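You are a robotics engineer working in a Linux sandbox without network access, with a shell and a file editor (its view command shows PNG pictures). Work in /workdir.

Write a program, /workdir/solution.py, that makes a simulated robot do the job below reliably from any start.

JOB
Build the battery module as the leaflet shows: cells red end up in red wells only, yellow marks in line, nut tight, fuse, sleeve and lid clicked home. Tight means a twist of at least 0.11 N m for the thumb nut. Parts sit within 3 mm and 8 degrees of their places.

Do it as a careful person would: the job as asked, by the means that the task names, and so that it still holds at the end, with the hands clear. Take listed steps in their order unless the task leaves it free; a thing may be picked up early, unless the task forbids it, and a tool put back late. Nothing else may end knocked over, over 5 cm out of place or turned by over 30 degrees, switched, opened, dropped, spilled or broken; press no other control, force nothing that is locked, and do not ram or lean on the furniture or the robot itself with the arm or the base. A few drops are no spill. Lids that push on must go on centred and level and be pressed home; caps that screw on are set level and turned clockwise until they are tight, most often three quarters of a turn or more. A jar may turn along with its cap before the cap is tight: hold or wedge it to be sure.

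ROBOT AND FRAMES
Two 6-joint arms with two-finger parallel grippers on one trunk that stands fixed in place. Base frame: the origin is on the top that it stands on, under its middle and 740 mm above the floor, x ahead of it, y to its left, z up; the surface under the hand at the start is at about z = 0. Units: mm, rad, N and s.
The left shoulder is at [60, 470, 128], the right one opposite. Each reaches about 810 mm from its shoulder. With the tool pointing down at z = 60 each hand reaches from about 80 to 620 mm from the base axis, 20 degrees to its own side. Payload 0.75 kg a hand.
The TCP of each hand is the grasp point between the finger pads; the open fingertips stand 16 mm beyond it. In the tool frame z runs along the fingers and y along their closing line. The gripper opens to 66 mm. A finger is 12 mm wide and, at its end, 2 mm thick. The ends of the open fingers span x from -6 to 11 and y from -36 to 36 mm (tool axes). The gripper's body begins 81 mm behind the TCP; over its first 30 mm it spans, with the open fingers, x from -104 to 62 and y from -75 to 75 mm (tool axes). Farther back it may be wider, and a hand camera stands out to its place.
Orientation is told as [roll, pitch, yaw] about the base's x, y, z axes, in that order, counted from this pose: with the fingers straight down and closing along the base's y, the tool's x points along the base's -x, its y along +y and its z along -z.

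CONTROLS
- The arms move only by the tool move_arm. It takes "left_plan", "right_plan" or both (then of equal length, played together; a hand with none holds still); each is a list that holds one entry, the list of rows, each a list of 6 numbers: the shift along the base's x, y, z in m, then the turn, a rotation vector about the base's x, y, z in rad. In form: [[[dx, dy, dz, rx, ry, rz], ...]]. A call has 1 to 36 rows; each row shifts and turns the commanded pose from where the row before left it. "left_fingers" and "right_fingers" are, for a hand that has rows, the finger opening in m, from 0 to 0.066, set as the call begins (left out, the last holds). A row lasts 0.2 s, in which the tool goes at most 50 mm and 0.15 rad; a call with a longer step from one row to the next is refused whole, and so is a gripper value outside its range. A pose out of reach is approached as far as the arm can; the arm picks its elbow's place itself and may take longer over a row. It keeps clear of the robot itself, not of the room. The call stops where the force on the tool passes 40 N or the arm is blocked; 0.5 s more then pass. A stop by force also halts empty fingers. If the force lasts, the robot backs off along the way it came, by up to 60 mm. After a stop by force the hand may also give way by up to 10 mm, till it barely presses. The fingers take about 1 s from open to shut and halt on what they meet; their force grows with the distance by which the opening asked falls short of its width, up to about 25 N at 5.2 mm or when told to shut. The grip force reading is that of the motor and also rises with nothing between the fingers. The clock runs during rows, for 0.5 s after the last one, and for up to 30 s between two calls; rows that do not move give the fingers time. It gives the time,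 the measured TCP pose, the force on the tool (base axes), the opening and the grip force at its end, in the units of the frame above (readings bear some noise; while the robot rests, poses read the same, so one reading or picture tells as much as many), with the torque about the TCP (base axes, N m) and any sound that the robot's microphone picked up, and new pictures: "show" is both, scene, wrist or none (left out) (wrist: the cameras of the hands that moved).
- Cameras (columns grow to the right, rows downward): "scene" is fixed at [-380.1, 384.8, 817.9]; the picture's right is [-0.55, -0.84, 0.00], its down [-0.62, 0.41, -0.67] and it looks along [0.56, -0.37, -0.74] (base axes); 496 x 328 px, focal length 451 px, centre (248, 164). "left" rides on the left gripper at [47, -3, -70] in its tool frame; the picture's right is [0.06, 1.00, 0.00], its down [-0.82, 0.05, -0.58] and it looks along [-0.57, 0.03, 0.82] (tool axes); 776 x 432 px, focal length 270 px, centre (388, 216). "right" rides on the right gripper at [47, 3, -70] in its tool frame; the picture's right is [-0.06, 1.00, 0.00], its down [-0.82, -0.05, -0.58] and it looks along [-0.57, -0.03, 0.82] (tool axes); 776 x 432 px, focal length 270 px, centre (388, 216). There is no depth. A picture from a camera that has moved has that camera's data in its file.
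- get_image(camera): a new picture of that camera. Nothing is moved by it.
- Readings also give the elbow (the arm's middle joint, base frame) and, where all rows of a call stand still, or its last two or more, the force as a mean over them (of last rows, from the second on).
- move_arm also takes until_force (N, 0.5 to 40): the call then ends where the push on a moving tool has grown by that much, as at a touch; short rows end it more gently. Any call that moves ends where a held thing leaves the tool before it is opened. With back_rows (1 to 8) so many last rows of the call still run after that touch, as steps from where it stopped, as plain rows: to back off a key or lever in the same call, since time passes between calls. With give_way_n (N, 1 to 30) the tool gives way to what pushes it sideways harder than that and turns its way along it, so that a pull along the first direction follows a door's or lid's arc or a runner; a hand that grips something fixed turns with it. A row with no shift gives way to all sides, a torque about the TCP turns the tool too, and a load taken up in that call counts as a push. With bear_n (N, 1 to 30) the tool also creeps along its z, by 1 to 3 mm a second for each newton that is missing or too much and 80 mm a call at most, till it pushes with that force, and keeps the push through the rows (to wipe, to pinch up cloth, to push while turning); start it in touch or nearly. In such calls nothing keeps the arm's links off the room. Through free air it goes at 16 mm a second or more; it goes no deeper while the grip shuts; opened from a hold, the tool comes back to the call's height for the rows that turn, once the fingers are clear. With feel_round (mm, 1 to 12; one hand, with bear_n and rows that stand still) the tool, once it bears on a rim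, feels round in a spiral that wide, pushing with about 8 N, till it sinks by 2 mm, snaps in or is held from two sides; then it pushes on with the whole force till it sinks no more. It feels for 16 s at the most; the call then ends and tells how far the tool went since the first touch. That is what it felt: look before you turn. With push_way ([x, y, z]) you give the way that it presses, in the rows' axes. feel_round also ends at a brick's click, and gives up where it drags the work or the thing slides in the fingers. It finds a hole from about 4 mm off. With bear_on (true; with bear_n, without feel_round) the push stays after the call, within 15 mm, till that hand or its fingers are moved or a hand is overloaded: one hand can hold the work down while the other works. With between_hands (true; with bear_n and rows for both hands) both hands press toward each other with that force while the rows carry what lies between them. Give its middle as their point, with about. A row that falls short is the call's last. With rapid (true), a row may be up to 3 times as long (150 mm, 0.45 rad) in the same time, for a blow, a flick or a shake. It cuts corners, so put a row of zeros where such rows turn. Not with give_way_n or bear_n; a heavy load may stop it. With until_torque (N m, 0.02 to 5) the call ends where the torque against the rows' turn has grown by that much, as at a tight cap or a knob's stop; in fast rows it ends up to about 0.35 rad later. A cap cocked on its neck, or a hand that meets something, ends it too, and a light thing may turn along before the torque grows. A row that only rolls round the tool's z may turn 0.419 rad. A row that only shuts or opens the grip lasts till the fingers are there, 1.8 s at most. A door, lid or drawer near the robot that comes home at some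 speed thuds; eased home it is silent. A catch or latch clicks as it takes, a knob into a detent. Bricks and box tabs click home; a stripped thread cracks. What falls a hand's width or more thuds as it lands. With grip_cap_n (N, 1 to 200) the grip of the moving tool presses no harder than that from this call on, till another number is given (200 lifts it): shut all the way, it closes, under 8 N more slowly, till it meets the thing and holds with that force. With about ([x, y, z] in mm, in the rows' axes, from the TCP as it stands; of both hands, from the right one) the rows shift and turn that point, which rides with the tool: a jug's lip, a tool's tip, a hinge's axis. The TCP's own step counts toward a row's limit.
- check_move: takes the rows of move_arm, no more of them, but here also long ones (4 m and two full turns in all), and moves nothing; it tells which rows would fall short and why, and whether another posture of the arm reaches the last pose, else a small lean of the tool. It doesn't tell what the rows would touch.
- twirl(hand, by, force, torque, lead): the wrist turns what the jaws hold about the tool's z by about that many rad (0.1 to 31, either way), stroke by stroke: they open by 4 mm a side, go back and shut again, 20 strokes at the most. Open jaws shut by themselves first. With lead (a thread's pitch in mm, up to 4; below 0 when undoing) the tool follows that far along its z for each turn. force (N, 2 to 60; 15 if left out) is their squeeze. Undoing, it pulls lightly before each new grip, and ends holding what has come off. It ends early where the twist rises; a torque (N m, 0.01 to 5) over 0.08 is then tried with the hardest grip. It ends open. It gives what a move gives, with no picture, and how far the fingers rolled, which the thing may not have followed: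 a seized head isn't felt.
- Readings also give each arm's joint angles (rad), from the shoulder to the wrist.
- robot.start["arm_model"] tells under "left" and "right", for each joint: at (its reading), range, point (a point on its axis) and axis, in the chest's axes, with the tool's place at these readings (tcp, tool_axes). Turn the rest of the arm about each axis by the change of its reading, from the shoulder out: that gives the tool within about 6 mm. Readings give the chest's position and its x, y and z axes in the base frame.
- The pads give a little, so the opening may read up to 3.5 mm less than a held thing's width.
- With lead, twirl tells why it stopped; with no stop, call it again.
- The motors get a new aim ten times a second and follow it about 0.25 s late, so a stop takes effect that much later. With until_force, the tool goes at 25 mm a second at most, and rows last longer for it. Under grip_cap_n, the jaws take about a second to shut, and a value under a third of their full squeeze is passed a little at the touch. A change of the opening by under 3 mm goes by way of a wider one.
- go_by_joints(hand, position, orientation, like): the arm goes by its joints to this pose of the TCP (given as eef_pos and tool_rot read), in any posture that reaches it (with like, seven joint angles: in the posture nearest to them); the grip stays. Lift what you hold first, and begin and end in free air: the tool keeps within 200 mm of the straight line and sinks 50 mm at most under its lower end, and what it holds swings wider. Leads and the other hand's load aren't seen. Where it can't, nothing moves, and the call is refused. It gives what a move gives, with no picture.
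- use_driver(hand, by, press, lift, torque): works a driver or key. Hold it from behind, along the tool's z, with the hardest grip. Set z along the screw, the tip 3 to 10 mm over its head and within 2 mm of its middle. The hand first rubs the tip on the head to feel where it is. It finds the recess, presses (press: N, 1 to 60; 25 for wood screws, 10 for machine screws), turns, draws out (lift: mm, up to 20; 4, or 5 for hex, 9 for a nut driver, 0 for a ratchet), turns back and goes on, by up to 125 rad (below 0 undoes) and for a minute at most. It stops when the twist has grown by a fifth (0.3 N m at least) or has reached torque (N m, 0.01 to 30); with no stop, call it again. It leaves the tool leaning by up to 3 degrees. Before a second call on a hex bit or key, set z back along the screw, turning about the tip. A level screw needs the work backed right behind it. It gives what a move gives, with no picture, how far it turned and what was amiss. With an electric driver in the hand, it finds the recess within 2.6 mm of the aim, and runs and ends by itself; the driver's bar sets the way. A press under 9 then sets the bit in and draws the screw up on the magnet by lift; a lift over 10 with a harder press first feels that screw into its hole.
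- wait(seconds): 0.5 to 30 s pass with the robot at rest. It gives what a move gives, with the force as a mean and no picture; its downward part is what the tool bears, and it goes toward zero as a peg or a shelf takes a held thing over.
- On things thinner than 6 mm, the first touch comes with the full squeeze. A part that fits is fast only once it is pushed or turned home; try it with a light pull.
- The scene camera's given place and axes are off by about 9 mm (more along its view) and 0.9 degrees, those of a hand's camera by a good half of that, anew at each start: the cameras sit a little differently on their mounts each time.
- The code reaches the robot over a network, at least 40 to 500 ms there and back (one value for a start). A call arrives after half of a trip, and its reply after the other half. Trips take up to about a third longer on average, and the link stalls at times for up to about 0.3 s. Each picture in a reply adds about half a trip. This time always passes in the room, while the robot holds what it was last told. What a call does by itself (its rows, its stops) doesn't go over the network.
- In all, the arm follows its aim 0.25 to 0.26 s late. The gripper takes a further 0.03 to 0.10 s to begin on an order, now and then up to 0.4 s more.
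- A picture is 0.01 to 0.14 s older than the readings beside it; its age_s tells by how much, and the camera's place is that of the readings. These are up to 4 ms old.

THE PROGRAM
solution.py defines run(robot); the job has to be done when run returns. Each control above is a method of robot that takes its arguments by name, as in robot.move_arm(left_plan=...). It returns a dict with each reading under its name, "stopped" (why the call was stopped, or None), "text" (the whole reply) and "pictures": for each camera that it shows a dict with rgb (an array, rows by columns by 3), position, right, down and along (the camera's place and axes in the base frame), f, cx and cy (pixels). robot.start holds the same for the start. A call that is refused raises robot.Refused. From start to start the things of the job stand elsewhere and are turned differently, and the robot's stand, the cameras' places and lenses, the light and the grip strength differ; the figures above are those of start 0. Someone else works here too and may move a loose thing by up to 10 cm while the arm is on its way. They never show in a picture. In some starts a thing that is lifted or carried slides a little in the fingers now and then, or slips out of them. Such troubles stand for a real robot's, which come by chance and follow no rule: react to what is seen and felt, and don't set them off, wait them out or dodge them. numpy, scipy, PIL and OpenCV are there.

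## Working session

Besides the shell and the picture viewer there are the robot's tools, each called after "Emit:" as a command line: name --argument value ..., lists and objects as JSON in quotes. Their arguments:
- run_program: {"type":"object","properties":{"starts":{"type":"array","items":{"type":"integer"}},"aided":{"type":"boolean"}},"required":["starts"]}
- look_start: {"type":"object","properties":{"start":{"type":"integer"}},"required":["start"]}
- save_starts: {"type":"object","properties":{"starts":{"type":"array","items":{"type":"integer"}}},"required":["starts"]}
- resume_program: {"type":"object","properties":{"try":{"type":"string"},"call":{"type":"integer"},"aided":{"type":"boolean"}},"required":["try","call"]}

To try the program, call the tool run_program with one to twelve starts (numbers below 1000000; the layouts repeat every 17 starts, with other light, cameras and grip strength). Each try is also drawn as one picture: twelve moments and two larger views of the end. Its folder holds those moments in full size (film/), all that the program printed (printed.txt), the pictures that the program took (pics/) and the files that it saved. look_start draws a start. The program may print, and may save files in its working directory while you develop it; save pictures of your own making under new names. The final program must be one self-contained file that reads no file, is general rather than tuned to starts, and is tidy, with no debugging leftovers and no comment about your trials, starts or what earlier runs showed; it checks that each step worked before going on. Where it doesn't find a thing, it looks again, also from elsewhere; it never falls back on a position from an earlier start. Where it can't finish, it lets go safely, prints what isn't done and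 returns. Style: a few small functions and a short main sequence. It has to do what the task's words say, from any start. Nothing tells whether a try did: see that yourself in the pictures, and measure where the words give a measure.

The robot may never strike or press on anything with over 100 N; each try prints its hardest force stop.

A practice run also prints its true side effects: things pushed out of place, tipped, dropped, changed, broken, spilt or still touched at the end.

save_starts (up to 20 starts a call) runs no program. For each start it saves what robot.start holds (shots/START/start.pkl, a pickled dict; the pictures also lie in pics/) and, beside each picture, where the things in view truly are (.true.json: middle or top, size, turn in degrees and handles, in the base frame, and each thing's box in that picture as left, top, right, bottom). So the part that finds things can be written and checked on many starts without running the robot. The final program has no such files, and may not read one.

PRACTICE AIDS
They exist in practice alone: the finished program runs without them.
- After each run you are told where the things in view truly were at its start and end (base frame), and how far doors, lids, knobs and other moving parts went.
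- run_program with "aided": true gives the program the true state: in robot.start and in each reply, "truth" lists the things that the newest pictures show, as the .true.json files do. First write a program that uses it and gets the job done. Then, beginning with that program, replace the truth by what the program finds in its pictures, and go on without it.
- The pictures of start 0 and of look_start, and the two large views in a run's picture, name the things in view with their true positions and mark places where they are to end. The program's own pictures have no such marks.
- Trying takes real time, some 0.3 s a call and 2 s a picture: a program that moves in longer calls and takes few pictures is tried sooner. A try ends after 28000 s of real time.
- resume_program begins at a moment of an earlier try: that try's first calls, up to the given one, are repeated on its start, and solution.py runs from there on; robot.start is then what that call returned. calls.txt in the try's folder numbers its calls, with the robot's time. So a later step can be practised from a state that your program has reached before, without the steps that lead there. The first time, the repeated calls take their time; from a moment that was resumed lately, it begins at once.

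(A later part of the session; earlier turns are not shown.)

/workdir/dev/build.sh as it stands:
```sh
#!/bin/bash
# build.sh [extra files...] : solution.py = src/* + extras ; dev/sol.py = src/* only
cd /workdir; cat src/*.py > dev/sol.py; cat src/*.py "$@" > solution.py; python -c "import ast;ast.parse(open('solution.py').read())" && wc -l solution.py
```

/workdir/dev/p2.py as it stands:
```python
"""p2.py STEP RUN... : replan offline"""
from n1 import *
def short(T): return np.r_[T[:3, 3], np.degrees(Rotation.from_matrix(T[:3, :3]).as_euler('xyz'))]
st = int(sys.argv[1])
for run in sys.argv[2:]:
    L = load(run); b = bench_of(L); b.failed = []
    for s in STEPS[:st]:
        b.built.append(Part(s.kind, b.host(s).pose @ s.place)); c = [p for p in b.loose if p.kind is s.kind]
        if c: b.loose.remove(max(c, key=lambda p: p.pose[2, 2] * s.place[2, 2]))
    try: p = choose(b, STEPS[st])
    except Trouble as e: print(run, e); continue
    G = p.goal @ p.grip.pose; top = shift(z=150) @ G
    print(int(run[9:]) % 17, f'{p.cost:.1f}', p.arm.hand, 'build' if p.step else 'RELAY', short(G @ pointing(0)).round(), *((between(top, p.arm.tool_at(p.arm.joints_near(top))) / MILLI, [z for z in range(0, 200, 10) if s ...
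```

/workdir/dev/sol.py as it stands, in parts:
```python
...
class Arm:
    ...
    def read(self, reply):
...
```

```bash
cd /workdir && cat src/90_* ; cat dev/debug.py; cat dev/brief.sh
```

```text
# ---------------------------------------------------------------- building

# offsets to try at a mouth: along x and y, and a turn
SEARCH = [(0, 0, 0)] * 2 + [(radius * np.cos(2.4 * k), radius * np.sin(2.4 * k), 0.025 * radius * np.sin(1.7 * k))
                            for k, radius in enumerate(np.linspace(0.5, 1.5, 8))]
PRESS, STROKE, TIGHT = 24, 2.3, 0.17


def watch(bench, arm):
    """Brings the arm's camera to where it sees the whole module from the side, with the sleeve's label."""
    cost, toward = effort(bench, bench.room(), arm, 66), heading((bench.jig - arm.shoulder)[:, 3])
    poses = [shift(*bench.jig[:2, 3]) @ turn_z(toward + aside * arm.side) @ shift(-distance, 0, 190) @ pointing(0, lean)
             for aside in (0.2, 0.4, 0, 0.6, -0.3) for distance in (215, 190) for lean in (0.95, 0.8)]
    travel(bench, arm, min(poses, key=lambda pose: cost(pose) + 5 * -pose[2, 2] + 3 * (pose[0, 2] < 0.1)), opening=66)


def take_aim(bench, arm, step, spread=IN_MODULE):
    """Looks at the held part and its place; gives the tool's point at which the part's lower end is there."""
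    host, view = bench.host(step), (bench.other(arm) if step.kind is SLEEVE else arm).look()
    if not sight_load(bench, arm, view):
        raise Trouble(f'the {step.kind.name} is not seen in the fingers')
    if sight_module(bench, view, host, spread) < 0.27 and step is SLEEVE_OVER_STACK:
        raise Trouble(f'the {host.kind.name} is not seen at its place')
    lower_end = 2 * step.kind.middle * UP * (step.place[2, 2] < 0)
    return arm.tool[:3, 3] + carry(host.pose @ step.place, lower_end) - carry(arm.load.pose, lower_end)


def above(bench, arm, step, height, turn=0.0):
    """The tool's pose that has the held part so high above the mouth of its place."""
    return shift(z=step.entry + height) @ bench.host(step).pose @ step.place @ turn_z(turn) @ inv(arm.held)


def line_up(bench, arm, step, offset, turn):
    """Brings the held part square above the mouth of its place; gives the tool's point at the seat."""
    height = max((arm.tool - above(bench, arm, step, 0))[2, 3] - 4, 17)
    for _ in range(3):
        goal, lowest = above(bench, arm, step, height, turn), above(bench, arm, step, 12, turn)
        shortfall = ((arm.tool_at(arm.joints_near(lowest)) - lowest) @ arm.held)[:3, 3]
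        if arm.tool[:, 2] @ goal[:, 2] < np.cos(0.35) or norm(shortfall) > 5:
            raise Trouble(f'the {step.kind.name} sits awkwardly in the fingers')
        arm.follow(arm.line(arm.tool, goal, 5))
        seat = take_aim(bench, arm, step)
        if norm(between(arm.tool, above(bench, arm, step, height, turn))[3:]) < 0.035:
            break
    glide(arm, seat + offset + (step.entry + 6) * UP, 2.5 + height / 10)
    return take_aim(bench, arm, step, IN_MODULE / 4) + offset


def lower(arm, step, seat, stop):
    """Lowers the held part to stop mm above its seat, or presses it till it clicks; tells whether it got there."""
    def level():
        return arm.tool[2, 3] - seat[2]

    clicks = arm.clicks
    glide(arm, seat + (step.entry - 4) * UP, 2.5, force=TOUCH + 4 * step.clicks)
    if level() < step.entry - 1.5 and arm.clicks == clicks:
        if step.kind is BOARD:
            glide(arm, seat + 3 * UP)
            if level() > 5:
                arm.wiggle(0.09)
        if step.clicks:
            glide(arm, seat - 7 * UP, 4, 0.5, PRESS)
        else:
            glide(arm, seat + stop * UP, *((7, 0.5) if step.kind is SLEEVE else (5, 0)), TOUCH + 4)
    return arm.clicks > clicks if step.clicks else level() < min(max(stop, 0) + 3.8, step.entry - 1.5)


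def insert(bench, arm, step, stop=-4.0):
    """Brings the held part into its place; where it catches, it is raised and tried a little to the side."""
    for x, y, turn in SEARCH:
        offset = np.array([x, y, 0]) * (2 if step.kind.middle > 30 else 1)
        if lower(arm, step, line_up(bench, arm, step, offset, turn), stop):
            return
        arm.push((8 + arm.upthrust / 2) * UP)
    raise Trouble(f'the {step.kind.name} does not go home')


def is_tight(arm, friction):
    """Bears down on the nut, turns on in small steps and tells whether the twist rises well above what is asked."""
    glide(arm, arm.tool[:3, 3] - 3 * UP, 2, 0, TOUCH - 2)
    twists = []
    while len(twists) < 10 and arm.q[5] < 2.75:
        twists.append(arm.roll(inverse(arm.aim)[5] + 0.05) - friction)
        if sum(twists[-3:]) > 3 * TIGHT:
            return True
    return False


def wind_back(arm, point):
    """Takes a new hold on the nut with the tool at the point; gives the friction of the wrist as it turns back."""
    arm.grip(36)
    arm.steer(14 * UP, pace=7)
    friction = -arm.roll(-STROKE)
    if arm.tool[2, 2] > -np.cos(0.025):
        arm.anchor()
        arm.follow(arm.line(arm.tool, shift(*point + 14 * UP) @ pointing(heading(-arm.tool[:, 0])), 5))
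    glide(arm, point, 5)
    arm.grip(0)
    return friction


def tighten(arm, point):
    """Screws the held nut down in strokes, lets go of it and tells whether it is tight."""
    frictions, tight = [], False
    ease(arm, 7)
    for _ in range(14):
        arm.roll(STROKE, until_torque=0.1)
        if arm.opening < 15:
            break
        tight = bool(frictions) and arm.q[5] < STROKE - 0.1 and is_tight(arm, np.mean(frictions))
        if tight:
            arm.roll(arm.q[5] - 0.14)
            break
        frictions.append(wind_back(arm, point))
    let_go(arm)
    return tight


def bring_in(bench, arm, step):
    lift(bench, arm)
    travel(bench, arm, above(bench, arm, step, approach(step) - step.entry))
    if step.kind is SLEEVE:
        watch(bench, bench.other(arm))
        take_aim(bench, arm, SLEEVE_OVER_STACK)
        insert(bench, arm, SLEEVE_OVER_STACK, 36)
    take_aim(bench, arm, step)
    hand = carry(above(bench, arm, step, -step.entry), hand_points(arm.opening + 7))
    drop = bench.room(arm.load).overlap(hand, HAND_MARGINS) if step.kind is CELL else 0
    insert(bench, arm, step, drop if drop > 0 else -4)


def build_in(bench, plan):
    """Brings the held part to its place, fastens it and makes sure that it stays there."""
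    arm, part, host = plan.arm, plan.part, bench.host(plan.step)
    step = plan.step._replace(place=inv(host.pose) @ plan.goal)
    if part.kind is not NUT or not part.covers(plan.goal[:3, 3]):
        bring_in(bench, arm, step)
    if part.kind is NUT:
        done = tighten(arm, carry(host.pose @ step.place, (TIP + 7) * UP))
        part.pose = host.pose @ step.place @ shift(z=-THREAD)
    else:
        let_go(arm)
        part.pose = host.pose @ step.place
        done = part.kind is LID or (not bench.popped if step.clicks else shows(bench, arm.look(), step, part) > 0)
    bench.loose.remove(part)
    if not done:
        raise Trouble(f'the {part.kind.name} does not stay at its place')
    bench.built.append(part)


def carry_out(bench, plan):
    with bench.attempting(plan.part.pose @ plan.grip.pose, plan.goal @ plan.grip.pose):
        take_hold(bench, plan)
        if plan.step:
            build_in(bench, plan)
        else:
            lift(bench, plan.arm)
            put_down(bench, plan.arm, plan.goal)


def do_step(bench, step):
    count, last = len(bench.built), None
    for attempt in range(12):
        try:
            free_hands(bench)
            if bench.doubted or bench.missing(step.kind) > 0:
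                look_again(bench, step, attempt)
            if len(bench.built) == count:
                carry_out(bench, choose(bench, step))
        except Trouble as trouble:
            last = trouble
        if len(bench.built) > count:
            return
    raise last or Trouble(f'the {step.kind.name} cannot be brought to its place')


def press_again(bench, arm, grip):
    """Takes that hold on the closed module and presses it down till it clicks."""
    pose = bench.built[-1].pose @ grip.pose
    bench.failed.append(pose)
    park(bench, bench.other(arm))
    travel(bench, arm, shift(z=35) @ pose, opening=grip.opening)
    glide(arm, pose[:3, 3] + 2 * UP, 5)
    glide(arm, pose[:3, 3] - 3 * UP, 1.5)
    arm.grip(0)
    if bench.popped:
        glide(arm, arm.tool[:3, 3] - 7 * UP, 2.5, 0.5, PRESS)
    let_go(arm)


def secure(bench):
    """The lid's click may jolt the sleeve off its catch; then it is pressed home again."""
    def cost(choice):
        arm, grip = choice
        return effort(bench, Room(own_body()), arm, grip.opening)(bench.built[-1].pose @ grip.pose)

    for holds in (RIM_GRIPS, RIM_GRIPS, LID.grips, RIM_GRIPS, RIM_GRIPS):
        if bench.popped:
            with contextlib.suppress(Trouble):
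                press_again(bench, *min(itertools.product(bench.arms, holds), key=cost))
    if bench.popped:
        raise Trouble('its catch has let go')


def run(robot):
    bench = Bench(robot)
    try:
        survey(bench, find_bearings(bench))
        for step in STEPS:
            do_step(bench, step)
        secure(bench)
    except Trouble as trouble:
        left = [step.kind.name for step in STEPS[max(len(bench.built) - 2, 0):]] or [SLEEVE.name]
        print(f'Not built in: {", ".join(left)} ({trouble}).')
    for arm in bench.arms:
        with contextlib.suppress(Trouble):
            free_hands(bench)
            park(bench, arm)

# ======== debug hooks
import pickle, time, traceback, sys
np.set_printoptions(suppress=True, precision=1, linewidth=170)
cv2.setNumThreads(1); LOG = []; MOVES = []; TAG = ['cal']; TRUTH = {}; STATES = []; BENCH = []
NAMES = {'battery cell': CELL, 'link plate': PLATE, 'contact pillar': PILLAR, 'control board': BOARD, 'thumb nut': NUT, 'pink fuse': FUSE, 'module sleeve': SLEEVE, 'module lid': LID}
def look_logged(self):
    reply = self.listen(self.robot.get_image(camera=self.hand))
    p = reply['pictures'][self.hand]
    self.q = inverse(inv(self.shoulder) @ camera_pose(p) @ inv(self.given_mount))
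    view = View(self, p); view.number = len(LOG)
    if reply.get('heard'): say('  look heard', reply['heard'])
    LOG.append(dict(f=p['f'], mount=self.given_mount, tag=TAG[0], hand=self.hand, q=self.q, opening=self.opening, errors=self.errors.copy(), truth=reply.get('truth'), fits=[], call=CALLS[0],
                    parts=[(p.kind.name, p.pose) for p in BENCH[0].built + BENCH[0].loose]))
    return view
Arm.look = look_logged
NOTES = open('notes.txt', 'w', buffering=1)
def say(*a): print(*a, file=NOTES)
_fit = seek_shape; _read = Arm.read; CALLS = [0]
def short(T): return np.r_[T[:3, 3], np.degrees(Rotation.from_matrix(T[:3, :3]).as_euler('xyz'))]
def caller(skip=('send', 'push', 'follow', 'read_logged', 'steer', 'fit_logged', 'sight', 'sight_load')):
    f = sys._getframe(1)
    while f.f_code.co_name in skip: f = f.f_back
    return f.f_code.co_name
def read_logged(self, reply):
    _read(self, reply); h = self.hand
    if not hasattr(self, 'stand'): return
    MOVES.append((CALLS[0], h, caller(), inverse(self.aim), self.q.copy(), self.slack.copy(), reply[h + '_wrist_force'], reply[h + '_ft_torque'], bool(reply['stopped'])))
    extra = {k: v for k, v in reply.items() if not k.startswith(('left_', 'right_', 'chest', 'left joints', 'right joints')) and k not in ('clock', 'text', 'pictures', 'truth', 'arm_model', 'stops so far') and v}
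    say(f"  {CALLS[0]} {h[0]} {caller():10}", short(self.tool @ pointing(0)), 'F', np.array(reply[h + '_wrist_force']), 'w', self.opening, f'tw {self.twist:.2f}' * (caller() == 'roll'), extra or '')
def fit_logged(view, shape, guess, *a, **k):
    views = [view]; f = _fit(view, shape, guess, *a, **k); name = next((k[:-6] for k, v in globals().items() if v is shape), 'other')
    if shape is not LANDMARK:
        LOG[views[0].number]['fits'].append((name, guess, f.pose, f.share))
        say(f"    v{views[0].number} fit {name} {f.share:.2f} n{f.count}", short(f.pose), 'd', between(guess, f.pose) / MILLI)
    return f
Arm.read = read_logged; seek_shape = fit_logged
class Enough(Exception): pass
class Counted:
    def __init__(self, robot): self._r = robot
    def __getattr__(self, k):
        v = getattr(self._r, k)
        if k in ('start', 'Refused'): return v
        def call(**kw):
            CALLS[0] += 1
            if CALLS[0] > BUDGET[0]: raise Enough()
            return v(**kw)
        return call
BUDGET = [1100]
def trouble_init(self, text): Exception.__init__(self, text); say('TROUBLE', CALLS[0], str(text)[:110])
Trouble.__init__ = trouble_init
_survey, _choose, _do_step, _run, _bench = survey, choose, do_step, run, Bench.__init__
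def bench_init(self, robot): BENCH.append(self); _bench(self, robot)
Bench.__init__ = bench_init
def survey(bench, views, lost=None):
    t = time.time(); _survey(bench, views, lost)
    say('SURVEY', f'v{views[0].number}..{len(LOG) - 1}', round(time.time() - t), 's', ' '.join(f"{p.kind.name.split()[-1][:3]}({p.middle[0]:.0f},{p.middle[1]:.0f},{p.middle[2]:.0f}" + (f"/{np.degrees(np.arccos(np.clip(p.pose[2, 2], -1, 1))):.0f}" if p.pose[2, 2] < .99 else '') + ')' for p in bench.loose))
def choose(bench, step):
    STATES.append(dict(call=CALLS[0], step=len(bench.built) - 2, arms=[dict(aim=a.aim, slack=a.slack, errors=a.errors, given_mount=a.given_mount) for a in bench.arms], table=cv2.imencode('.png', np.uint8(bench.table))[1], jig=bench.jig, failed=list(bench.failed), fixed=cv2.imencode('.png', np.uint16(bench.fixed))[1], bare=cv2.imencode('.png', bench.bare)[1], loose=[(p.kind.name, p.pose) for p in bench.loose], built=[(p.kind.name, p.pose) for p in bench.built]))
    t = time.time(); p = _choose(bench, step)
    say('PLAN', CALLS[0], f'{p.cost:.1f} {time.time() - t:.0f}s', p.arm.hand, p.part.kind.name, 'build' if p.step else 'RELAY', *(short(X @ p.grip.pose @ pointing(0)).round() for X in (p.part.pose, p.goal)))
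    return p
def do_step(bench, step):
    TAG[0] = str(len(bench.built) - 2); say('== step', TAG[0], step.kind.name, CALLS[0]); BUDGET[0] = min(CALLS[0] + STEP_BUDGET, TOTAL_BUDGET); _do_step(bench, step)
    say('truth', [(t['centre'], t['yaw'], t['tilt'], t['foot_top_z']) for t in LOG[-1]['truth'] or [] if NAMES.get(t['name']) is step.kind and norm(np.array(t['centre'][:2]) - bench.built[-1].pose[:2, 3]) < 14])
_lower, _shows = lower, shows
def lower(arm, step, seat, stop):
    ok = _lower(arm, step, seat, stop); f = sys._getframe(1).f_locals
    say('   level', round(arm.tool[2, 3] - seat[2], 1), 'offset', f['offset'][:2], 'miss', arm.tool[:2, 3] - seat[:2], ok); return ok
def shows(*a):
    value = _shows(*a); say('   shows', round(value, 2)); return value
STEP_BUDGET, TOTAL_BUDGET = 400, 1500
def run(robot):
    try: _run(Counted(robot))
    except Enough: print('call budget spent in step', TAG[0])
    except Exception: traceback.print_exc(file=sys.stdout)
    import resource; say('peak MB', resource.getrusage(0).ru_maxrss // 1024, 'cpu', round(time.process_time()))
    pickle.dump(dict(views=LOG, states=STATES, moves=MOVES, errors={a.hand: a.errors for a in BENCH[0].arms}), open('log.pkl', 'wb'))
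#!/bin/bash
# brief.sh RUN : troubles, relays and repeated taps per start
for d in /workdir/runs/$1_start*; do echo "--- ${d##*/}"; awk '/^== step/{st=$3; n=0} /^   level/{n++; if(n>1+(st==13)) printf "[%s tap%d %s]", st, n, $2} /^TROUBLE/{printf "\n  s%s %s", st, substr($0,9,75)} /RELAY/{printf "\n  s%s RELAY %s %s %s", st, $2,$3,$6} END{print ""}' $d/notes.txt | head -n ${2:-14}; done
```

```bash
cd /workdir && dev/build.sh dev/debug.py && (python -m pyflakes dev/sol.py 2>&1 | head) ; cd dev && time python n4.py 052_start66 052_start69 2>&1 | tail -30; time python p2.py 12 052_start69 2>&1 | tail
```

```text
1767 solution.py
python3.13: No module named pyflakes
052_start66 22s cel .66+.46 (.41+.27) pla .93+.81 pil .92+.67 boa .62+.63 nut .95+.46 (.54+.50) fus .97+.73 sle .88+.34 lid .99+.69
052_start69 42s cel .64+.44 (.26+.35) pla .85+.79 pil .91+.55 boa .57+.54 nut .93+.68 fus - sle .84+.36 (.37+.37) lid .84+.31 (.35+.29)
1 9.1 right RELAY [ 306. -211.   25.    0.  -45.  150.] True
real	1m7.266s
user	1m9.183s
sys	0m1.682s

real	0m3.509s
user	0m3.458s
sys	0m0.212s
```

```bash
cd /workdir && cat dev/n4.py | head -50; cat > /tmp/names.py <<'E'
import ast, builtins, sys
src=open('/workdir/dev/sol.py').read(); t=ast.parse(src)
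defined=set(dir(builtins)); used={}
for n in ast.walk(t):
    if isinstance(n,(ast.FunctionDef,ast.ClassDef)): defined.add(n.name)
    elif isinstance(n,ast.arg): defined.add(n.arg)
    elif isinstance(n,ast.alias): defined.add((n.asname or n.name).split('.')[0])
    elif isinstance(n,ast.ExceptHandler) and n.name: defined.add(n.name)
    elif isinstance(n,ast.Name):
        if isinstance(n.ctx,ast.Store): defined.add(n.id)
        else: used[n.id]=used.get(n.id,0)+1
    elif isinstance(n,ast.Attribute): used['.'+n.attr]=1
print('undefined',[k for k in used if k[0]!='.' and k not in defined])
print('unused',[k for k in defined-set(dir(builtins)) if k not in used and '.'+k not in used])
E
python3 /tmp/names.py; cp /tmp/names.py dev/names.py
```

```text
"""n4.py RUN... : whole survey offline against truth"""
from n1 import *
for run in sys.argv[1:]:
    L = load(run); b = bench_of(L); b.failed = []; vs = [v for v in L['views'] if v['tag'] == 'cal']; V = [view_of(v) for v in vs]; T = truths(vs)
    _f = sol.find_at; F = []
    def spy(views, kind, point, postures, others):
        f = _f(views, kind, point, postures, others); F.append((kind, f, sys._getframe(1).f_locals.get('score', 0))); return f
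    sol.turn_to_label = lambda *a: 0; sol.find_at = spy; t0 = time.time(); sol.survey(b, V); sol.find_at = _f; out = []
    for name, kind in NAMES.items():
        tr = [t for t in T if t['name'] == name]; good, bad = [], []
        def match(p):
            for t in tr:
                d = p.middle - t['centre']; tilt = np.degrees(np.arccos(np.clip(p.pose[2, 2], -1, 1)))
                if norm(d[:2]) < 14 and abs(d[2]) < 20 and min(abs(tilt - t['tilt']), abs(180 - tilt - t['tilt']) if kind is PILLAR else 99) < 20: return True
        for k, f, s in F:
            if k is kind:
                chosen = any(p.pose is f.pose for p in b.loose); m = match(Part(kind, f.pose))
                if chosen and m: good.append((f.share, s))
                elif chosen: out.append(f'\n    FALSE {kind.name} {Part(kind, f.pose).middle} tilt {np.degrees(np.arccos(np.clip(f.pose[2, 2], -1, 1))):.0f} {f.share:.2f}+{s:.2f} true {[(t["centre"], t["tilt"]) for t in tr if norm(Part(kind, f.pose).middle - t["centre"]) < 40]}\n')
                elif not any(p.covers(Part(kind, f.pose).middle) for p in b.loose if p.kind is kind) and not m: bad.append((f.share, s))
        out.append(f"{kind.name.split()[-1][:3]} " + ('%.2f+%.2f' % min(good) if good else '-') + (' (%.2f+%.2f)' % max(bad) if bad else '') + (f' MISSING{b.missing(kind)}' if b.missing(kind) else ''))
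    print(run, f'{time.time() - t0:.0f}s', ' '.join(out).replace('0.', '.'), flush=True)
undefined []
unused ['_']
```

Emit:
run_program --starts '[76,77,78,79,80,81,82,83,84,85,86,87]' --aided true

```text
start 76: the program ran to its end; ended at 1245 s after 820 calls; force stops 0; side effects: none; picture: runs/053_start76/film.png
truly, at the start (base frame, mm): battery cell middle [198.0, 259.0, 35.0], turned -115.0 degrees; battery cell middle [326.0, 245.0, 43.0], turned -103.0 degrees; battery cell middle [388.0, 282.0, 43.0], turned -103.0 degrees; battery cell middle [314.0, 196.0, 43.0], turned -103.0 degrees; battery cell middle [365.0, 184.0, 43.0], turned -103.0 degrees; battery cell middle [112.0, 24.0, 35.0], turned 97.0 degrees; battery cell middle [376.0, 233.0, 43.0], turned -103.0 degrees; link plate middle [169.0, -72.0, 25.0], turned 2.0 degrees; contact pillar middle [296.0, -106.0, 8.0], turned -26.0 degrees; contact pillar middle [417.0, -204.0, 8.0], turned 46.0 degrees; control board middle [531.0, -246.0, 23.0], turned -107.0 degrees; thumb nut middle [439.0, -322.0, 10.0], turned 99.0 degrees; module sleeve middle [432.0, -21.0, 68.0], turned -4.0 degrees; module lid middle [528.0, -245.0, 8.0], turned 31.0 degrees; module foot middle [281.0, 0.0, 31.0], turned -90.0 degrees; cell board middle [345.0, 215.0, 11.0], turned -103.0 degrees
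truly, at the end (base frame, mm): module sleeve middle [285.0, 0.0, 93.0], turned -103.0 degrees; module lid middle [285.0, 0.0, 161.0], turned 90.0 degrees; parts board middle [260.0, -295.0, 8.0], turned -90.0 degrees; cell board middle [341.0, 218.0, 11.0], turned -103.0 degrees; ring binder middle [660.0, -600.0, 159.0], turned -88.0 degrees; pencil middle [693.0, -444.0, 89.0], turned -29.0 degrees; pen middle [696.0, -475.0, 75.0], turned 29.0 degrees

start 77: the program ran to its end; ended at 1223 s after 747 calls; force stops 0; side effects: none; picture: runs/053_start77/film.png
truly, at the start (base frame, mm): battery cell middle [65.0, 239.0, 35.0], turned -16.0 degrees; battery cell middle [62.0, 83.0, 35.0], turned -37.0 degrees; battery cell middle [223.0, 264.0, 43.0], turned -65.0 degrees; battery cell middle [218.0, 151.0, 43.0], turned -65.0 degrees; battery cell middle [265.0, 173.0, 43.0], turned -65.0 degrees; battery cell middle [76.0, -133.0, 35.0], turned -134.0 degrees; battery cell middle [244.0, 219.0, 43.0], turned -65.0 degrees; link plate middle [-36.0, -192.0, 25.0], turned -129.0 degrees; contact pillar middle [403.0, -274.0, 8.0], turned -61.0 degrees; control board middle [373.0, -386.0, 20.0], turned -45.0 degrees; thumb nut middle [251.0, -487.0, 10.0], turned 123.0 degrees; pink fuse middle [260.0, -364.0, 12.0], turned 104.0 degrees; module sleeve middle [287.0, -167.0, 68.0], turned -20.0 degrees; module lid middle [335.0, -413.0, 8.0], turned -86.0 degrees; module foot middle [181.0, -50.0, 31.0], turned -90.0 degrees; cell board middle [231.0, 185.0, 11.0], turned -65.0 degrees
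truly, at the end (base frame, mm): module sleeve middle [185.0, -50.0, 93.0], turned -91.0 degrees; module lid middle [185.0, -50.0, 161.0], turned -90.0 degrees; parts board middle [160.0, -345.0, 8.0], turned -90.0 degrees; pencil middle [593.0, -494.0, 89.0], turned -29.0 degrees; ring binder middle [560.0, -650.0, 159.0], turned -88.0 degrees; pen middle [596.0, -525.0, 75.0], turned 29.0 degrees; cell board middle [231.0, 186.0, 11.0], turned -65.0 degrees; marker pen middle [623.0, -493.0, 72.0], turned 17.0 degrees; pen middle [619.0, -538.0, 75.0], turned 91.0 degrees; pen middle [645.0, -496.0, 75.0], turned -152.0 degrees; pen pot middle [620.0, -510.0, 49.0], turned -90.0 degrees; pencil middle [648.0, -526.0, 89.0], turned 150.0 degrees

start 78: the program ran to its end; ended at 1143 s after 721 calls; force stops 0; side effects: none; picture: runs/053_start78/film.png
truly, at the start (base frame, mm): battery cell middle [125.0, 329.0, 35.0], turned -26.0 degrees; battery cell middle [298.0, 241.0, 43.0], turned -64.0 degrees; battery cell middle [322.0, 309.0, 43.0], turned -64.0 degrees; battery cell middle [320.0, 196.0, 43.0], turned -64.0 degrees; battery cell middle [367.0, 219.0, 43.0], turned -64.0 degrees; battery cell middle [225.0, -107.0, 35.0], turned 64.0 degrees; battery cell middle [344.0, 264.0, 43.0], turned -64.0 degrees; link plate middle [116.0, 160.0, 25.0], turned -26.0 degrees; control board middle [306.0, -202.0, 15.0], turned -165.0 degrees; thumb nut middle [328.0, -118.0, 10.0], turned 17.0 degrees; pink fuse middle [122.0, -344.0, 12.0], turned 6.0 degrees; module sleeve middle [441.0, -51.0, 68.0], turned -150.0 degrees; module lid middle [368.0, -363.0, 8.0], turned -166.0 degrees; module foot middle [281.0, 0.0, 31.0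], turned -90.0 degrees; cell board middle [332.0, 230.0, 11.0], turned -64.0 degrees; parts board middle [245.0, -242.0, 8.0], turned -91.0 degrees
truly, at the end (base frame, mm): module sleeve middle [285.0, 0.0, 93.0], turned -90.0 degrees; module lid middle [285.0, 0.0, 161.0], turned -91.0 degrees; cell board middle [323.0, 238.0, 11.0], turned -63.0 degrees; parts board middle [245.0, -242.0, 8.0], turned -91.0 degrees; ring binder middle [660.0, -600.0, 159.0], turned -88.0 degrees; pencil middle [693.0, -444.0, 89.0], turned -29.0 degrees; pen middle [696.0, -475.0, 75.0], turned 29.0 degrees

start 79: the program ran to its end; ended at 1441 s after 770 calls; force stops 0; side effects: none; picture: runs/053_start79/film.png
truly, at the start (base frame, mm): battery cell middle [108.0, 156.0, 35.0], turned -46.0 degrees; battery cell middle [171.0, 224.0, 35.0], turned -43.0 degrees; battery cell middle [334.0, 236.0, 43.0], turned -74.0 degrees; battery cell middle [311.0, 125.0, 43.0], turned -74.0 degrees; battery cell middle [361.0, 140.0, 43.0], turned -74.0 degrees; battery cell middle [247.0, -166.0, 35.0], turned -145.0 degrees; battery cell middle [348.0, 188.0, 43.0], turned -74.0 degrees; link plate middle [119.0, -216.0, 25.0], turned -22.0 degrees; control board middle [231.0, -478.0, 13.0], turned 55.0 degrees; thumb nut middle [498.0, -441.0, 10.0], turned 106.0 degrees; pink fuse middle [317.0, -177.0, 12.0], turned 53.0 degrees; module sleeve middle [403.0, -180.0, 68.0], turned 14.0 degrees; module lid middle [511.0, -322.0, 8.0], turned -87.0 degrees; module foot middle [281.0, -50.0, 31.0], turned -90.0 degrees; cell board middle [330.0, 157.0, 11.0], turned -74.0 degrees; parts board middle [282.0, -370.0, 8.0], turned -92.0 degrees
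truly, at the end (base frame, mm): module sleeve middle [285.0, -50.0, 93.0], turned -89.0 degrees; module lid middle [285.0, -50.0, 161.0], turned -90.0 degrees; parts board middle [282.0, -370.0, 8.0], turned -92.0 degrees; cell board middle [326.0, 159.0, 11.0], turned -73.0 degrees; ring binder middle [660.0, -650.0, 159.0], turned -88.0 degrees; pencil middle [693.0, -494.0, 89.0], turned -29.0 degrees; pen middle [696.0, -525.0, 75.0], turned 29.0 degrees

start 80: the program ran to its end; ended at 1478 s after 783 calls; force stops 0; side effects: none; picture: runs/053_start80/film.png
truly, at the start (base frame, mm): battery cell middle [90.0, 172.0, 35.0], turned 30.0 degrees; battery cell middle [261.0, 236.0, 43.0], turned -86.0 degrees; battery cell middle [309.0, 289.0, 43.0], turned -86.0 degrees; battery cell middle [264.0, 186.0, 43.0], turned -86.0 degrees; battery cell middle [316.0, 189.0, 43.0], turned -86.0 degrees; battery cell middle [182.0, 37.0, 35.0], turned -109.0 degrees; battery cell middle [312.0, 239.0, 43.0], turned -86.0 degrees; link plate middle [143.0, -220.0, 25.0], turned 71.0 degrees; contact pillar middle [475.0, -173.0, 8.0], turned 43.0 degrees; contact pillar middle [301.0, -146.0, 8.0], turned 146.0 degrees; control board middle [453.0, -367.0, 18.0], turned 66.0 degrees; thumb nut middle [372.0, -494.0, 10.0], turned -107.0 degrees; module sleeve middle [384.0, -196.0, 68.0], turned 8.0 degrees; module lid middle [402.0, -361.0, 8.0], turned -98.0 degrees; module foot middle [281.0, -50.0, 31.0], turned -90.0 degrees; cell board middle [288.0, 212.0, 11.0], turned -86.0 degrees
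truly, at the end (base frame, mm): module sleeve middle [284.0, -50.0, 93.0], turned -88.0 degrees; module lid middle [284.0, -50.0, 161.0], turned -90.0 degrees; parts board middle [260.0, -345.0, 8.0], turned -90.0 degrees; cell board middle [284.0, 217.0, 11.0], turned -84.0 degrees; ring binder middle [660.0, -650.0, 159.0], turned -88.0 degrees; pencil middle [693.0, -494.0, 89.0], turned -29.0 degrees; pen middle [696.0, -525.0, 75.0], turned 29.0 degrees

start 81: the program ran to its end; ended at 1316 s after 730 calls; force stops 0; side effects: none; picture: runs/053_start81/film.png
truly, at the start (base frame, mm): battery cell middle [163.0, 184.0, 35.0], turned -26.0 degrees; battery cell middle [255.0, 244.0, 43.0], turned -91.0 degrees; battery cell middle [308.0, 293.0, 43.0], turned -91.0 degrees; battery cell middle [255.0, 194.0, 43.0], turned -91.0 degrees; battery cell middle [307.0, 194.0, 43.0], turned -91.0 degrees; battery cell middle [181.0, 83.0, 35.0], turned 172.0 degrees; battery cell middle [307.0, 243.0, 43.0], turned -91.0 degrees; link plate middle [374.0, 47.0, 25.0], turned -163.0 degrees; contact pillar middle [460.0, -213.0, 8.0], turned -75.0 degrees; contact pillar middle [210.0, -120.0, 8.0], turned 30.0 degrees; control board middle [112.0, -37.0, 8.0], turned 156.0 degrees; thumb nut middle [145.0, -151.0, 10.0], turned 55.0 degrees; pink fuse middle [244.0, -167.0, 12.0], turned -170.0 degrees; module sleeve middle [343.0, -171.0, 68.0], turned -108.0 degrees; module lid middle [445.0, -338.0, 8.0], turned -12.0 degrees; module foot middle [231.0, 0.0, 31.0], turned -90.0 degrees
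truly, at the end (base frame, mm): module sleeve middle [235.0, 0.0, 93.0], turned -91.0 degrees; module lid middle [235.0, 0.0, 161.0], turned 89.0 degrees; parts board middle [210.0, -295.0, 8.0], turned -90.0 degrees; cell board middle [277.0, 222.0, 11.0], turned -90.0 degrees; ring binder middle [610.0, -600.0, 159.0], turned -88.0 degrees; pencil middle [643.0, -444.0, 89.0], turned -29.0 degrees; pen middle [646.0, -475.0, 75.0], turned 29.0 degrees; pen middle [669.0, -488.0, 75.0], turned 91.0 degrees; marker pen middle [673.0, -443.0, 72.0], turned 17.0 degrees; pen pot middle [670.0, -460.0, 49.0], turned -90.0 degrees; pencil middle [698.0, -476.0, 89.0], turned 150.0 degrees; pen middle [695.0, -446.0, 75.0], turned -152.0 degrees

start 82: the program ran to its end; ended at 1281 s after 786 calls; force stops 0; side effects: none; picture: runs/053_start82/film.png
truly, at the start (base frame, mm): battery cell middle [135.0, 316.0, 35.0], turned -58.0 degrees; battery cell middle [128.0, 146.0, 35.0], turned -27.0 degrees; battery cell middle [400.0, 241.0, 43.0], turned -109.0 degrees; battery cell middle [318.0, 163.0, 43.0], turned -109.0 degrees; battery cell middle [367.0, 146.0, 43.0], turned -109.0 degrees; battery cell middle [194.0, -140.0, 35.0], turned 56.0 degrees; battery cell middle [384.0, 194.0, 43.0], turned -109.0 degrees; link plate middle [396.0, -75.0, 25.0], turned -83.0 degrees; control board middle [585.0, -278.0, 16.0], turned 55.0 degrees; thumb nut middle [411.0, -366.0, 10.0], turned 83.0 degrees; pink fuse middle [309.0, -192.0, 12.0], turned -37.0 degrees; module sleeve middle [383.0, -238.0, 68.0], turned -85.0 degrees; module lid middle [584.0, -343.0, 8.0], turned 8.0 degrees; module foot middle [281.0, -50.0, 31.0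], turned -90.0 degrees; cell board middle [351.0, 178.0, 11.0], turned -109.0 degrees; leaflet middle [607.0, 101.0, 133.0], turned -103.0 degrees
truly, at the end (base frame, mm): module sleeve middle [284.0, -50.0, 93.0], turned -90.0 degrees; module lid middle [284.0, -50.0, 161.0], turned -91.0 degrees; parts board middle [260.0, -345.0, 8.0], turned -90.0 degrees; cell board middle [347.0, 182.0, 11.0], turned -109.0 degrees; ring binder middle [660.0, -650.0, 159.0], turned -88.0 degrees; pencil middle [693.0, -494.0, 89.0], turned -29.0 degrees; pen middle [696.0, -525.0, 75.0], turned 29.0 degrees

start 83: the program ran to its end; ended at 1465 s after 810 calls; force stops 0; side effects: none; picture: runs/053_start83/film.png
truly, at the start (base frame, mm): battery cell middle [132.0, 272.0, 35.0], turned -57.0 degrees; battery cell middle [314.0, 390.0, 43.0], turned -88.0 degrees; battery cell middle [364.0, 442.0, 43.0], turned -88.0 degrees; battery cell middle [316.0, 340.0, 43.0], turned -88.0 degrees; battery cell middle [368.0, 342.0, 43.0], turned -88.0 degrees; battery cell middle [153.0, 154.0, 35.0], turned -39.0 degrees; battery cell middle [366.0, 392.0, 43.0], turned -88.0 degrees; link plate middle [277.0, -38.0, 25.0], turned -16.0 degrees; contact pillar middle [351.0, 23.0, 8.0], turned 172.0 degrees; control board middle [314.0, -254.0, 12.0], turned -163.0 degrees; thumb nut middle [189.0, -250.0, 18.0], turned -38.0 degrees; pink fuse middle [364.0, -43.0, 12.0], turned -153.0 degrees; module sleeve middle [460.0, -32.0, 68.0], turned -50.0 degrees; module lid middle [462.0, -197.0, 8.0], turned -118.0 degrees; ring binder middle [660.0, -500.0, 159.0], turned -88.0 degrees; cell board middle [341.0, 366.0, 11.0], turned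 -88.0 degrees
truly, at the end (base frame, mm): module sleeve middle [285.0, 100.0, 93.0], turned -92.0 degrees; module lid middle [285.0, 100.0, 161.0], turned -93.0 degrees; cell board middle [335.0, 367.0, 11.0], turned -88.0 degrees; leaflet middle [518.0, 272.0, 133.0], turned -93.0 degrees; parts board middle [217.0, -199.0, 8.0], turned -80.0 degrees; ring binder middle [660.0, -500.0, 159.0], turned -88.0 degrees; module foot middle [281.0, 100.0, 31.0], turned -90.0 degrees; pencil middle [693.0, -344.0, 89.0], turned -29.0 degrees; pen middle [696.0, -375.0, 75.0], turned 29.0 degrees

start 84: the program ran to its end; ended at 1287 s after 784 calls; force stops 0; side effects: none; picture: runs/053_start84/film.png
truly, at the start (base frame, mm): battery cell middle [264.0, 451.0, 35.0], turned 73.0 degrees; battery cell middle [336.0, 301.0, 43.0], turned -99.0 degrees; battery cell middle [395.0, 342.0, 43.0], turned -99.0 degrees; battery cell middle [329.0, 251.0, 43.0], turned -99.0 degrees; battery cell middle [380.0, 244.0, 43.0], turned -99.0 degrees; battery cell middle [165.0, 168.0, 35.0], turned -140.0 degrees; battery cell middle [388.0, 293.0, 43.0], turned -99.0 degrees; link plate middle [414.0, 34.0, 25.0], turned -178.0 degrees; contact pillar middle [239.0, -186.0, 6.0], turned 2.0 degrees; control board middle [292.0, -364.0, 18.0], turned 47.0 degrees; thumb nut middle [191.0, -252.0, 10.0], turned -68.0 degrees; pink fuse middle [286.0, -208.0, 20.0], turned -45.0 degrees; module sleeve middle [383.0, -90.0, 68.0], turned 103.0 degrees; module lid middle [455.0, -277.0, 8.0], turned 143.0 degrees; module foot middle [281.0, 50.0, 31.0], turned -90.0 degrees; cell board middle [358.0, 272.0, 11.0], turned -99.0 degrees
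truly, at the end (base frame, mm): battery cell middle [284.0, 25.0, 60.0], turned 152.0 degrees; battery cell middle [263.0, 37.0, 60.0], turned -108.0 degrees; battery cell middle [263.0, 62.0, 60.0], turned -99.0 degrees; link plate middle [284.0, 51.0, 110.0], turned -91.0 degrees; contact pillar middle [262.0, 51.0, 107.0], turned 69.0 degrees; control board middle [284.0, 51.0, 122.0], turned -90.0 degrees; thumb nut middle [284.0, 51.0, 133.0], turned -47.0 degrees; pink fuse middle [284.0, 23.0, 135.0], turned -91.0 degrees; module sleeve middle [284.0, 50.0, 93.0], turned -93.0 degrees; module lid middle [284.0, 50.0, 161.0], turned -95.0 degrees; parts board middle [302.0, -274.0, 8.0], turned -74.0 degrees; cell board middle [353.0, 275.0, 11.0], turned -97.0 degrees; ring binder middle [660.0, -550.0, 159.0], turned -88.0 degrees; leaflet middle [574.0, 160.0, 133.0], turned -91.0 degrees; pencil middle [693.0, -394.0, 89.0], turned -29.0 degrees; pen middle [696.0, -425.0, 75.0], turned 29.0 degrees

start 85: the program ran to its end; ended at 1855 s after 1078 calls; force stops 0; side effects: mod fuse is still touched; picture: runs/053_start85/film.png
truly, at the start (base frame, mm): battery cell middle [82.0, 242.0, 35.0], turned -32.0 degrees; battery cell middle [245.0, 208.0, 43.0], turned -58.0 degrees; battery cell middle [263.0, 278.0, 43.0], turned -58.0 degrees; battery cell middle [272.0, 166.0, 43.0], turned -58.0 degrees; battery cell middle [316.0, 193.0, 43.0], turned -58.0 degrees; battery cell middle [105.0, 27.0, 35.0], turned -120.0 degrees; battery cell middle [289.0, 236.0, 43.0], turned -58.0 degrees; link plate middle [76.0, -181.0, 25.0], turned 12.0 degrees; contact pillar middle [181.0, -215.0, 8.0], turned 57.0 degrees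; contact pillar middle [343.0, 54.0, 8.0], turned 147.0 degrees; control board middle [304.0, -422.0, 8.0], turned -164.0 degrees; thumb nut middle [119.0, -331.0, 10.0], turned 142.0 degrees; pink fuse middle [443.0, -184.0, 12.0], turned -112.0 degrees; module sleeve middle [329.0, -214.0, 68.0], turned -82.0 degrees; module lid middle [388.0, -405.0, 8.0], turned 49.0 degrees; module foot middle [231.0, -50.0, 31.0], turned -90.0 degrees
truly, at the end (base frame, mm): battery cell middle [256.0, -37.0, 60.0], turned -116.0 degrees; battery cell middle [235.0, -25.0, 60.0], turned -81.0 degrees; battery cell middle [214.0, -38.0, 60.0], turned -49.0 degrees; battery cell middle [215.0, -62.0, 60.0], turned -61.0 degrees; link plate middle [237.0, -48.0, 121.0], turned -92.0 degrees; control board middle [237.0, -47.0, 134.0], turned -93.0 degrees; thumb nut middle [237.0, -48.0, 144.0], turned 82.0 degrees; pink fuse middle [235.0, -74.0, 147.0], turned 85.0 degrees; module sleeve middle [329.0, -214.0, 68.0], turned -82.0 degrees; module lid middle [388.0, -405.0, 8.0], turned 49.0 degrees; module foot middle [231.0, -50.0, 31.0], turned -90.0 degrees; parts board middle [210.0, -345.0, 8.0], turned -90.0 degrees; cell board middle [278.0, 204.0, 11.0], turned -57.0 degrees; leaflet middle [543.0, 77.0, 133.0], turned -81.0 degrees; ring binder middle [610.0, -650.0, 159.0], turned -88.0 degrees; pencil middle [643.0, -494.0, 89.0], turned -29.0 degrees
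call budget spent in step 12

start 86: the program ran to its end; ended at 1322 s after 814 calls; force stops 0; side effects: none; picture: runs/053_start86/film.png
truly, at the start (base frame, mm): battery cell middle [152.0, 289.0, 35.0], turned 97.0 degrees; battery cell middle [106.0, 194.0, 35.0], turned -45.0 degrees; battery cell middle [365.0, 301.0, 43.0], turned -100.0 degrees; battery cell middle [296.0, 211.0, 43.0], turned -100.0 degrees; battery cell middle [348.0, 202.0, 43.0], turned -100.0 degrees; battery cell middle [127.0, -5.0, 35.0], turned -151.0 degrees; battery cell middle [356.0, 251.0, 43.0], turned -100.0 degrees; link plate middle [238.0, -84.0, 25.0], turned -3.0 degrees; contact pillar middle [223.0, -166.0, 16.0], turned 155.0 degrees; control board middle [375.0, -239.0, 23.0], turned -49.0 degrees; thumb nut middle [226.0, -370.0, 10.0], turned -26.0 degrees; pink fuse middle [309.0, -259.0, 6.0], turned 147.0 degrees; module sleeve middle [386.0, -95.0, 68.0], turned -88.0 degrees; module lid middle [381.0, -242.0, 8.0], turned -49.0 degrees; cell board middle [326.0, 231.0, 11.0], turned -100.0 degrees; ring binder middle [660.0, -550.0, 159.0], turned -88.0 degrees
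truly, at the end (base frame, mm): link plate middle [286.0, 51.0, 110.0], turned -89.0 degrees; control board middle [286.0, 51.0, 122.0], turned -90.0 degrees; thumb nut middle [286.0, 51.0, 133.0], turned -67.0 degrees; pink fuse middle [285.0, 24.0, 135.0], turned 88.0 degrees; module sleeve middle [285.0, 50.0, 93.0], turned -90.0 degrees; module lid middle [285.0, 50.0, 161.0], turned 90.0 degrees; cell board middle [321.0, 235.0, 11.0], turned -99.0 degrees; parts board middle [224.0, -237.0, 8.0], turned -78.0 degrees; ring binder middle [660.0, -550.0, 159.0], turned -88.0 degrees; leaflet middle [585.0, 172.0, 133.0], turned -101.0 degrees; pencil middle [693.0, -394.0, 89.0], turned -29.0 degrees; pen middle [696.0, -425.0, 75.0], turned 29.0 degrees

start 87: the program ran to its end; ended at 1390 s after 783 calls; force stops 0; side effects: none; picture: runs/053_start87/film.png
truly, at the start (base frame, mm): battery cell middle [174.0, 366.0, 35.0], turned -21.0 degrees; battery cell middle [298.0, 312.0, 43.0], turned -95.0 degrees; battery cell middle [354.0, 356.0, 43.0], turned -95.0 degrees; battery cell middle [127.0, 243.0, 35.0], turned 123.0 degrees; battery cell middle [345.0, 257.0, 43.0], turned -95.0 degrees; battery cell middle [189.0, 33.0, 35.0], turned 134.0 degrees; battery cell middle [349.0, 307.0, 43.0], turned -95.0 degrees; link plate middle [166.0, 154.0, 25.0], turned 106.0 degrees; control board middle [488.0, -249.0, 16.0], turned -145.0 degrees; thumb nut middle [92.0, -16.0, 10.0], turned -157.0 degrees; pink fuse middle [362.0, -301.0, 12.0], turned -164.0 degrees; module sleeve middle [373.0, -83.0, 68.0], turned -70.0 degrees; module lid middle [440.0, -207.0, 8.0], turned -75.0 degrees; module foot middle [281.0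, 50.0, 31.0], turned -90.0 degrees; cell board middle [321.0, 284.0, 11.0], turned -95.0 degrees; parts board middle [187.0, -227.0, 8.0], turned -109.0 degrees
truly, at the end (base frame, mm): module sleeve middle [285.0, 50.0, 93.0], turned -91.0 degrees; module lid middle [285.0, 50.0, 161.0], turned 90.0 degrees; cell board middle [315.0, 287.0, 11.0], turned -94.0 degrees; parts board middle [187.0, -227.0, 8.0], turned -109.0 degrees; ring binder middle [660.0, -550.0, 159.0], turned -88.0 degrees; leaflet middle [602.0, 201.0, 133.0], turned -98.0 degrees; pencil middle [693.0, -394.0, 89.0], turned -29.0 degrees; pen middle [696.0, -425.0, 75.0], turned 29.0 degrees
```

```bash
cd /workdir/dev; ./brief.sh 053 10; for d in ../runs/053_start*; do echo -n "${d##*start}: "; grep -o "'heard': '[^']*'" $d/notes.txt | sed "s/'heard': //" | tr '\n' ' '; echo; done | cut -c1-200
```

```text
--- 053_start76

  s11 561 stopped in row 31 (right hand): the torque grew by the amount asked; th
--- 053_start77
[10 tap2 20.8][10 tap3 8.8][10 tap4 1.0]
  s11 601 stopped in row 4 (right hand): the torque grew by the amount asked; the
  s11 622 stopped in row 6 (right hand): the torque grew by the amount asked; the
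--- 053_start78
[9 tap2 0.2][10 tap2 1.1]
  s11 583 stopped in row 32 (right hand): the torque grew by the amount asked; th
  s12 RELAY 591 5.2 fuse
--- 053_start79
[0 tap2 0.9]
  s10 434 the control board is not where it was[10 tap2 0.8]
  s11 627 stopped in row 31 (right hand): the torque grew by the amount asked; th
  s12 RELAY 636 0.0 sleeve
--- 053_start80

  s4 232 the cell has slipped out
  s4 233 stopped in row 1 (left hand): the held thing left the tool; the command
  s9 RELAY 449 7.4 pillar
  s11 655 stopped in row 3 (right hand): the torque grew by the amount asked; the
--- 053_start81
[8 tap2 0.9][9 tap2 -1.7]
  s11 580 stopped in row 28 (right hand): the torque grew by the amount asked; th
--- 053_start82
[1 tap2 28.5][1 tap3 0.5][8 tap2 0.7][10 tap2 21.1][10 tap3 1.1]
  s11 618 stopped in row 33 (right hand): the torque grew by the amount asked; th
  s12 RELAY 626 6.1 fuse
  s12 650 the fuse is not where it was
--- 053_start83

  s9 RELAY 374 8.7 pillar
  s9 377 the pillar is not where it was
  s11 RELAY 453 3.8 thumb
  s11 576 stopped in row 32 (left hand): the torque grew by the amount asked; the[13 tap3 -1.8][13 tap4 -0.5][13 tap5 -0.8][13 tap6 -0.1]
--- 053_start84

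  s9 RELAY 388 8.7 pillar
  s11 RELAY 489 3.8 thumb
  s11 605 stopped in row 33 (left hand): the torque grew by the amount asked; the
  s13 RELAY 651 4.3 sleeve
--- 053_start85

  s0 73 the cell has slipped out
  s0 74 stopped in row 1 (right hand): the held thing left the tool; the command
  s11 539 right hand out of reach, approached as far as the arm can
  s11 540 right hand out of reach, approached as far as the arm can
  s11 RELAY 540 4.7 thumb
  s11 659 stopped in row 34 (right hand): the torque grew by the amount asked; th
  s11 668 stopped in row 3 (right hand): the torque grew by the amount asked; the[12 tap2 0.1][12 tap3 -0.6][12 tap4 -0.5][12 tap5 0.1][12 tap6 2.4][12 tap7 0.0][12 tap8 -0.1][12 tap9 0.5][12 tap10 0.2]
  s12 874 the fuse does not go home[12 tap11 -0.7][12 tap12 -0.9][12 tap13 -0.6][12 tap14 -1.3][12 tap15 -1.1][12 tap16 -1.6][12 tap17 -1.5]
--- 053_start86
[10 tap2 20.9][10 tap3 1.2]
  s11 RELAY 488 4.3 thumb
  s11 608 stopped in row 33 (left hand): the torque grew by the amount asked; the
  s12 RELAY 622 7.5 fuse
  s12 648 the fuse is not where it was
--- 053_start87

  s8 RELAY 341 7.9 pillar
  s9 RELAY 402 10.1 pillar[10 tap2 1.0]
  s11 RELAY 514 4.7 thumb
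  s11 628 stopped in row 29 (left hand): the torque grew by the amount asked; the
76: 'snap' 'snap' 'snap, pop' 'snap' 'pop' 'snap' 'pop' 'snap' 
77: 'snap' 'snap' 'snap' 
78: 'snap' 'snap' 'snap' 
79: 'snap' 'snap' 'snap' 
80: 'snap' 'snap' 'snap' 
81: 'snap' 'snap' 'snap, pop' 'snap' 
82: 'snap' 'snap' 'snap, pop' 'snap' 
83: 'snap' 'snap' 'snap, pop' 'snap' 
84: 'snap' 'snap' 'snap, pop' 'snap' 
85: 'snap' 
86: 'snap' 'snap' 'snap' 
87: 'snap' 'snap' 'snap, pop' 'snap' 
```

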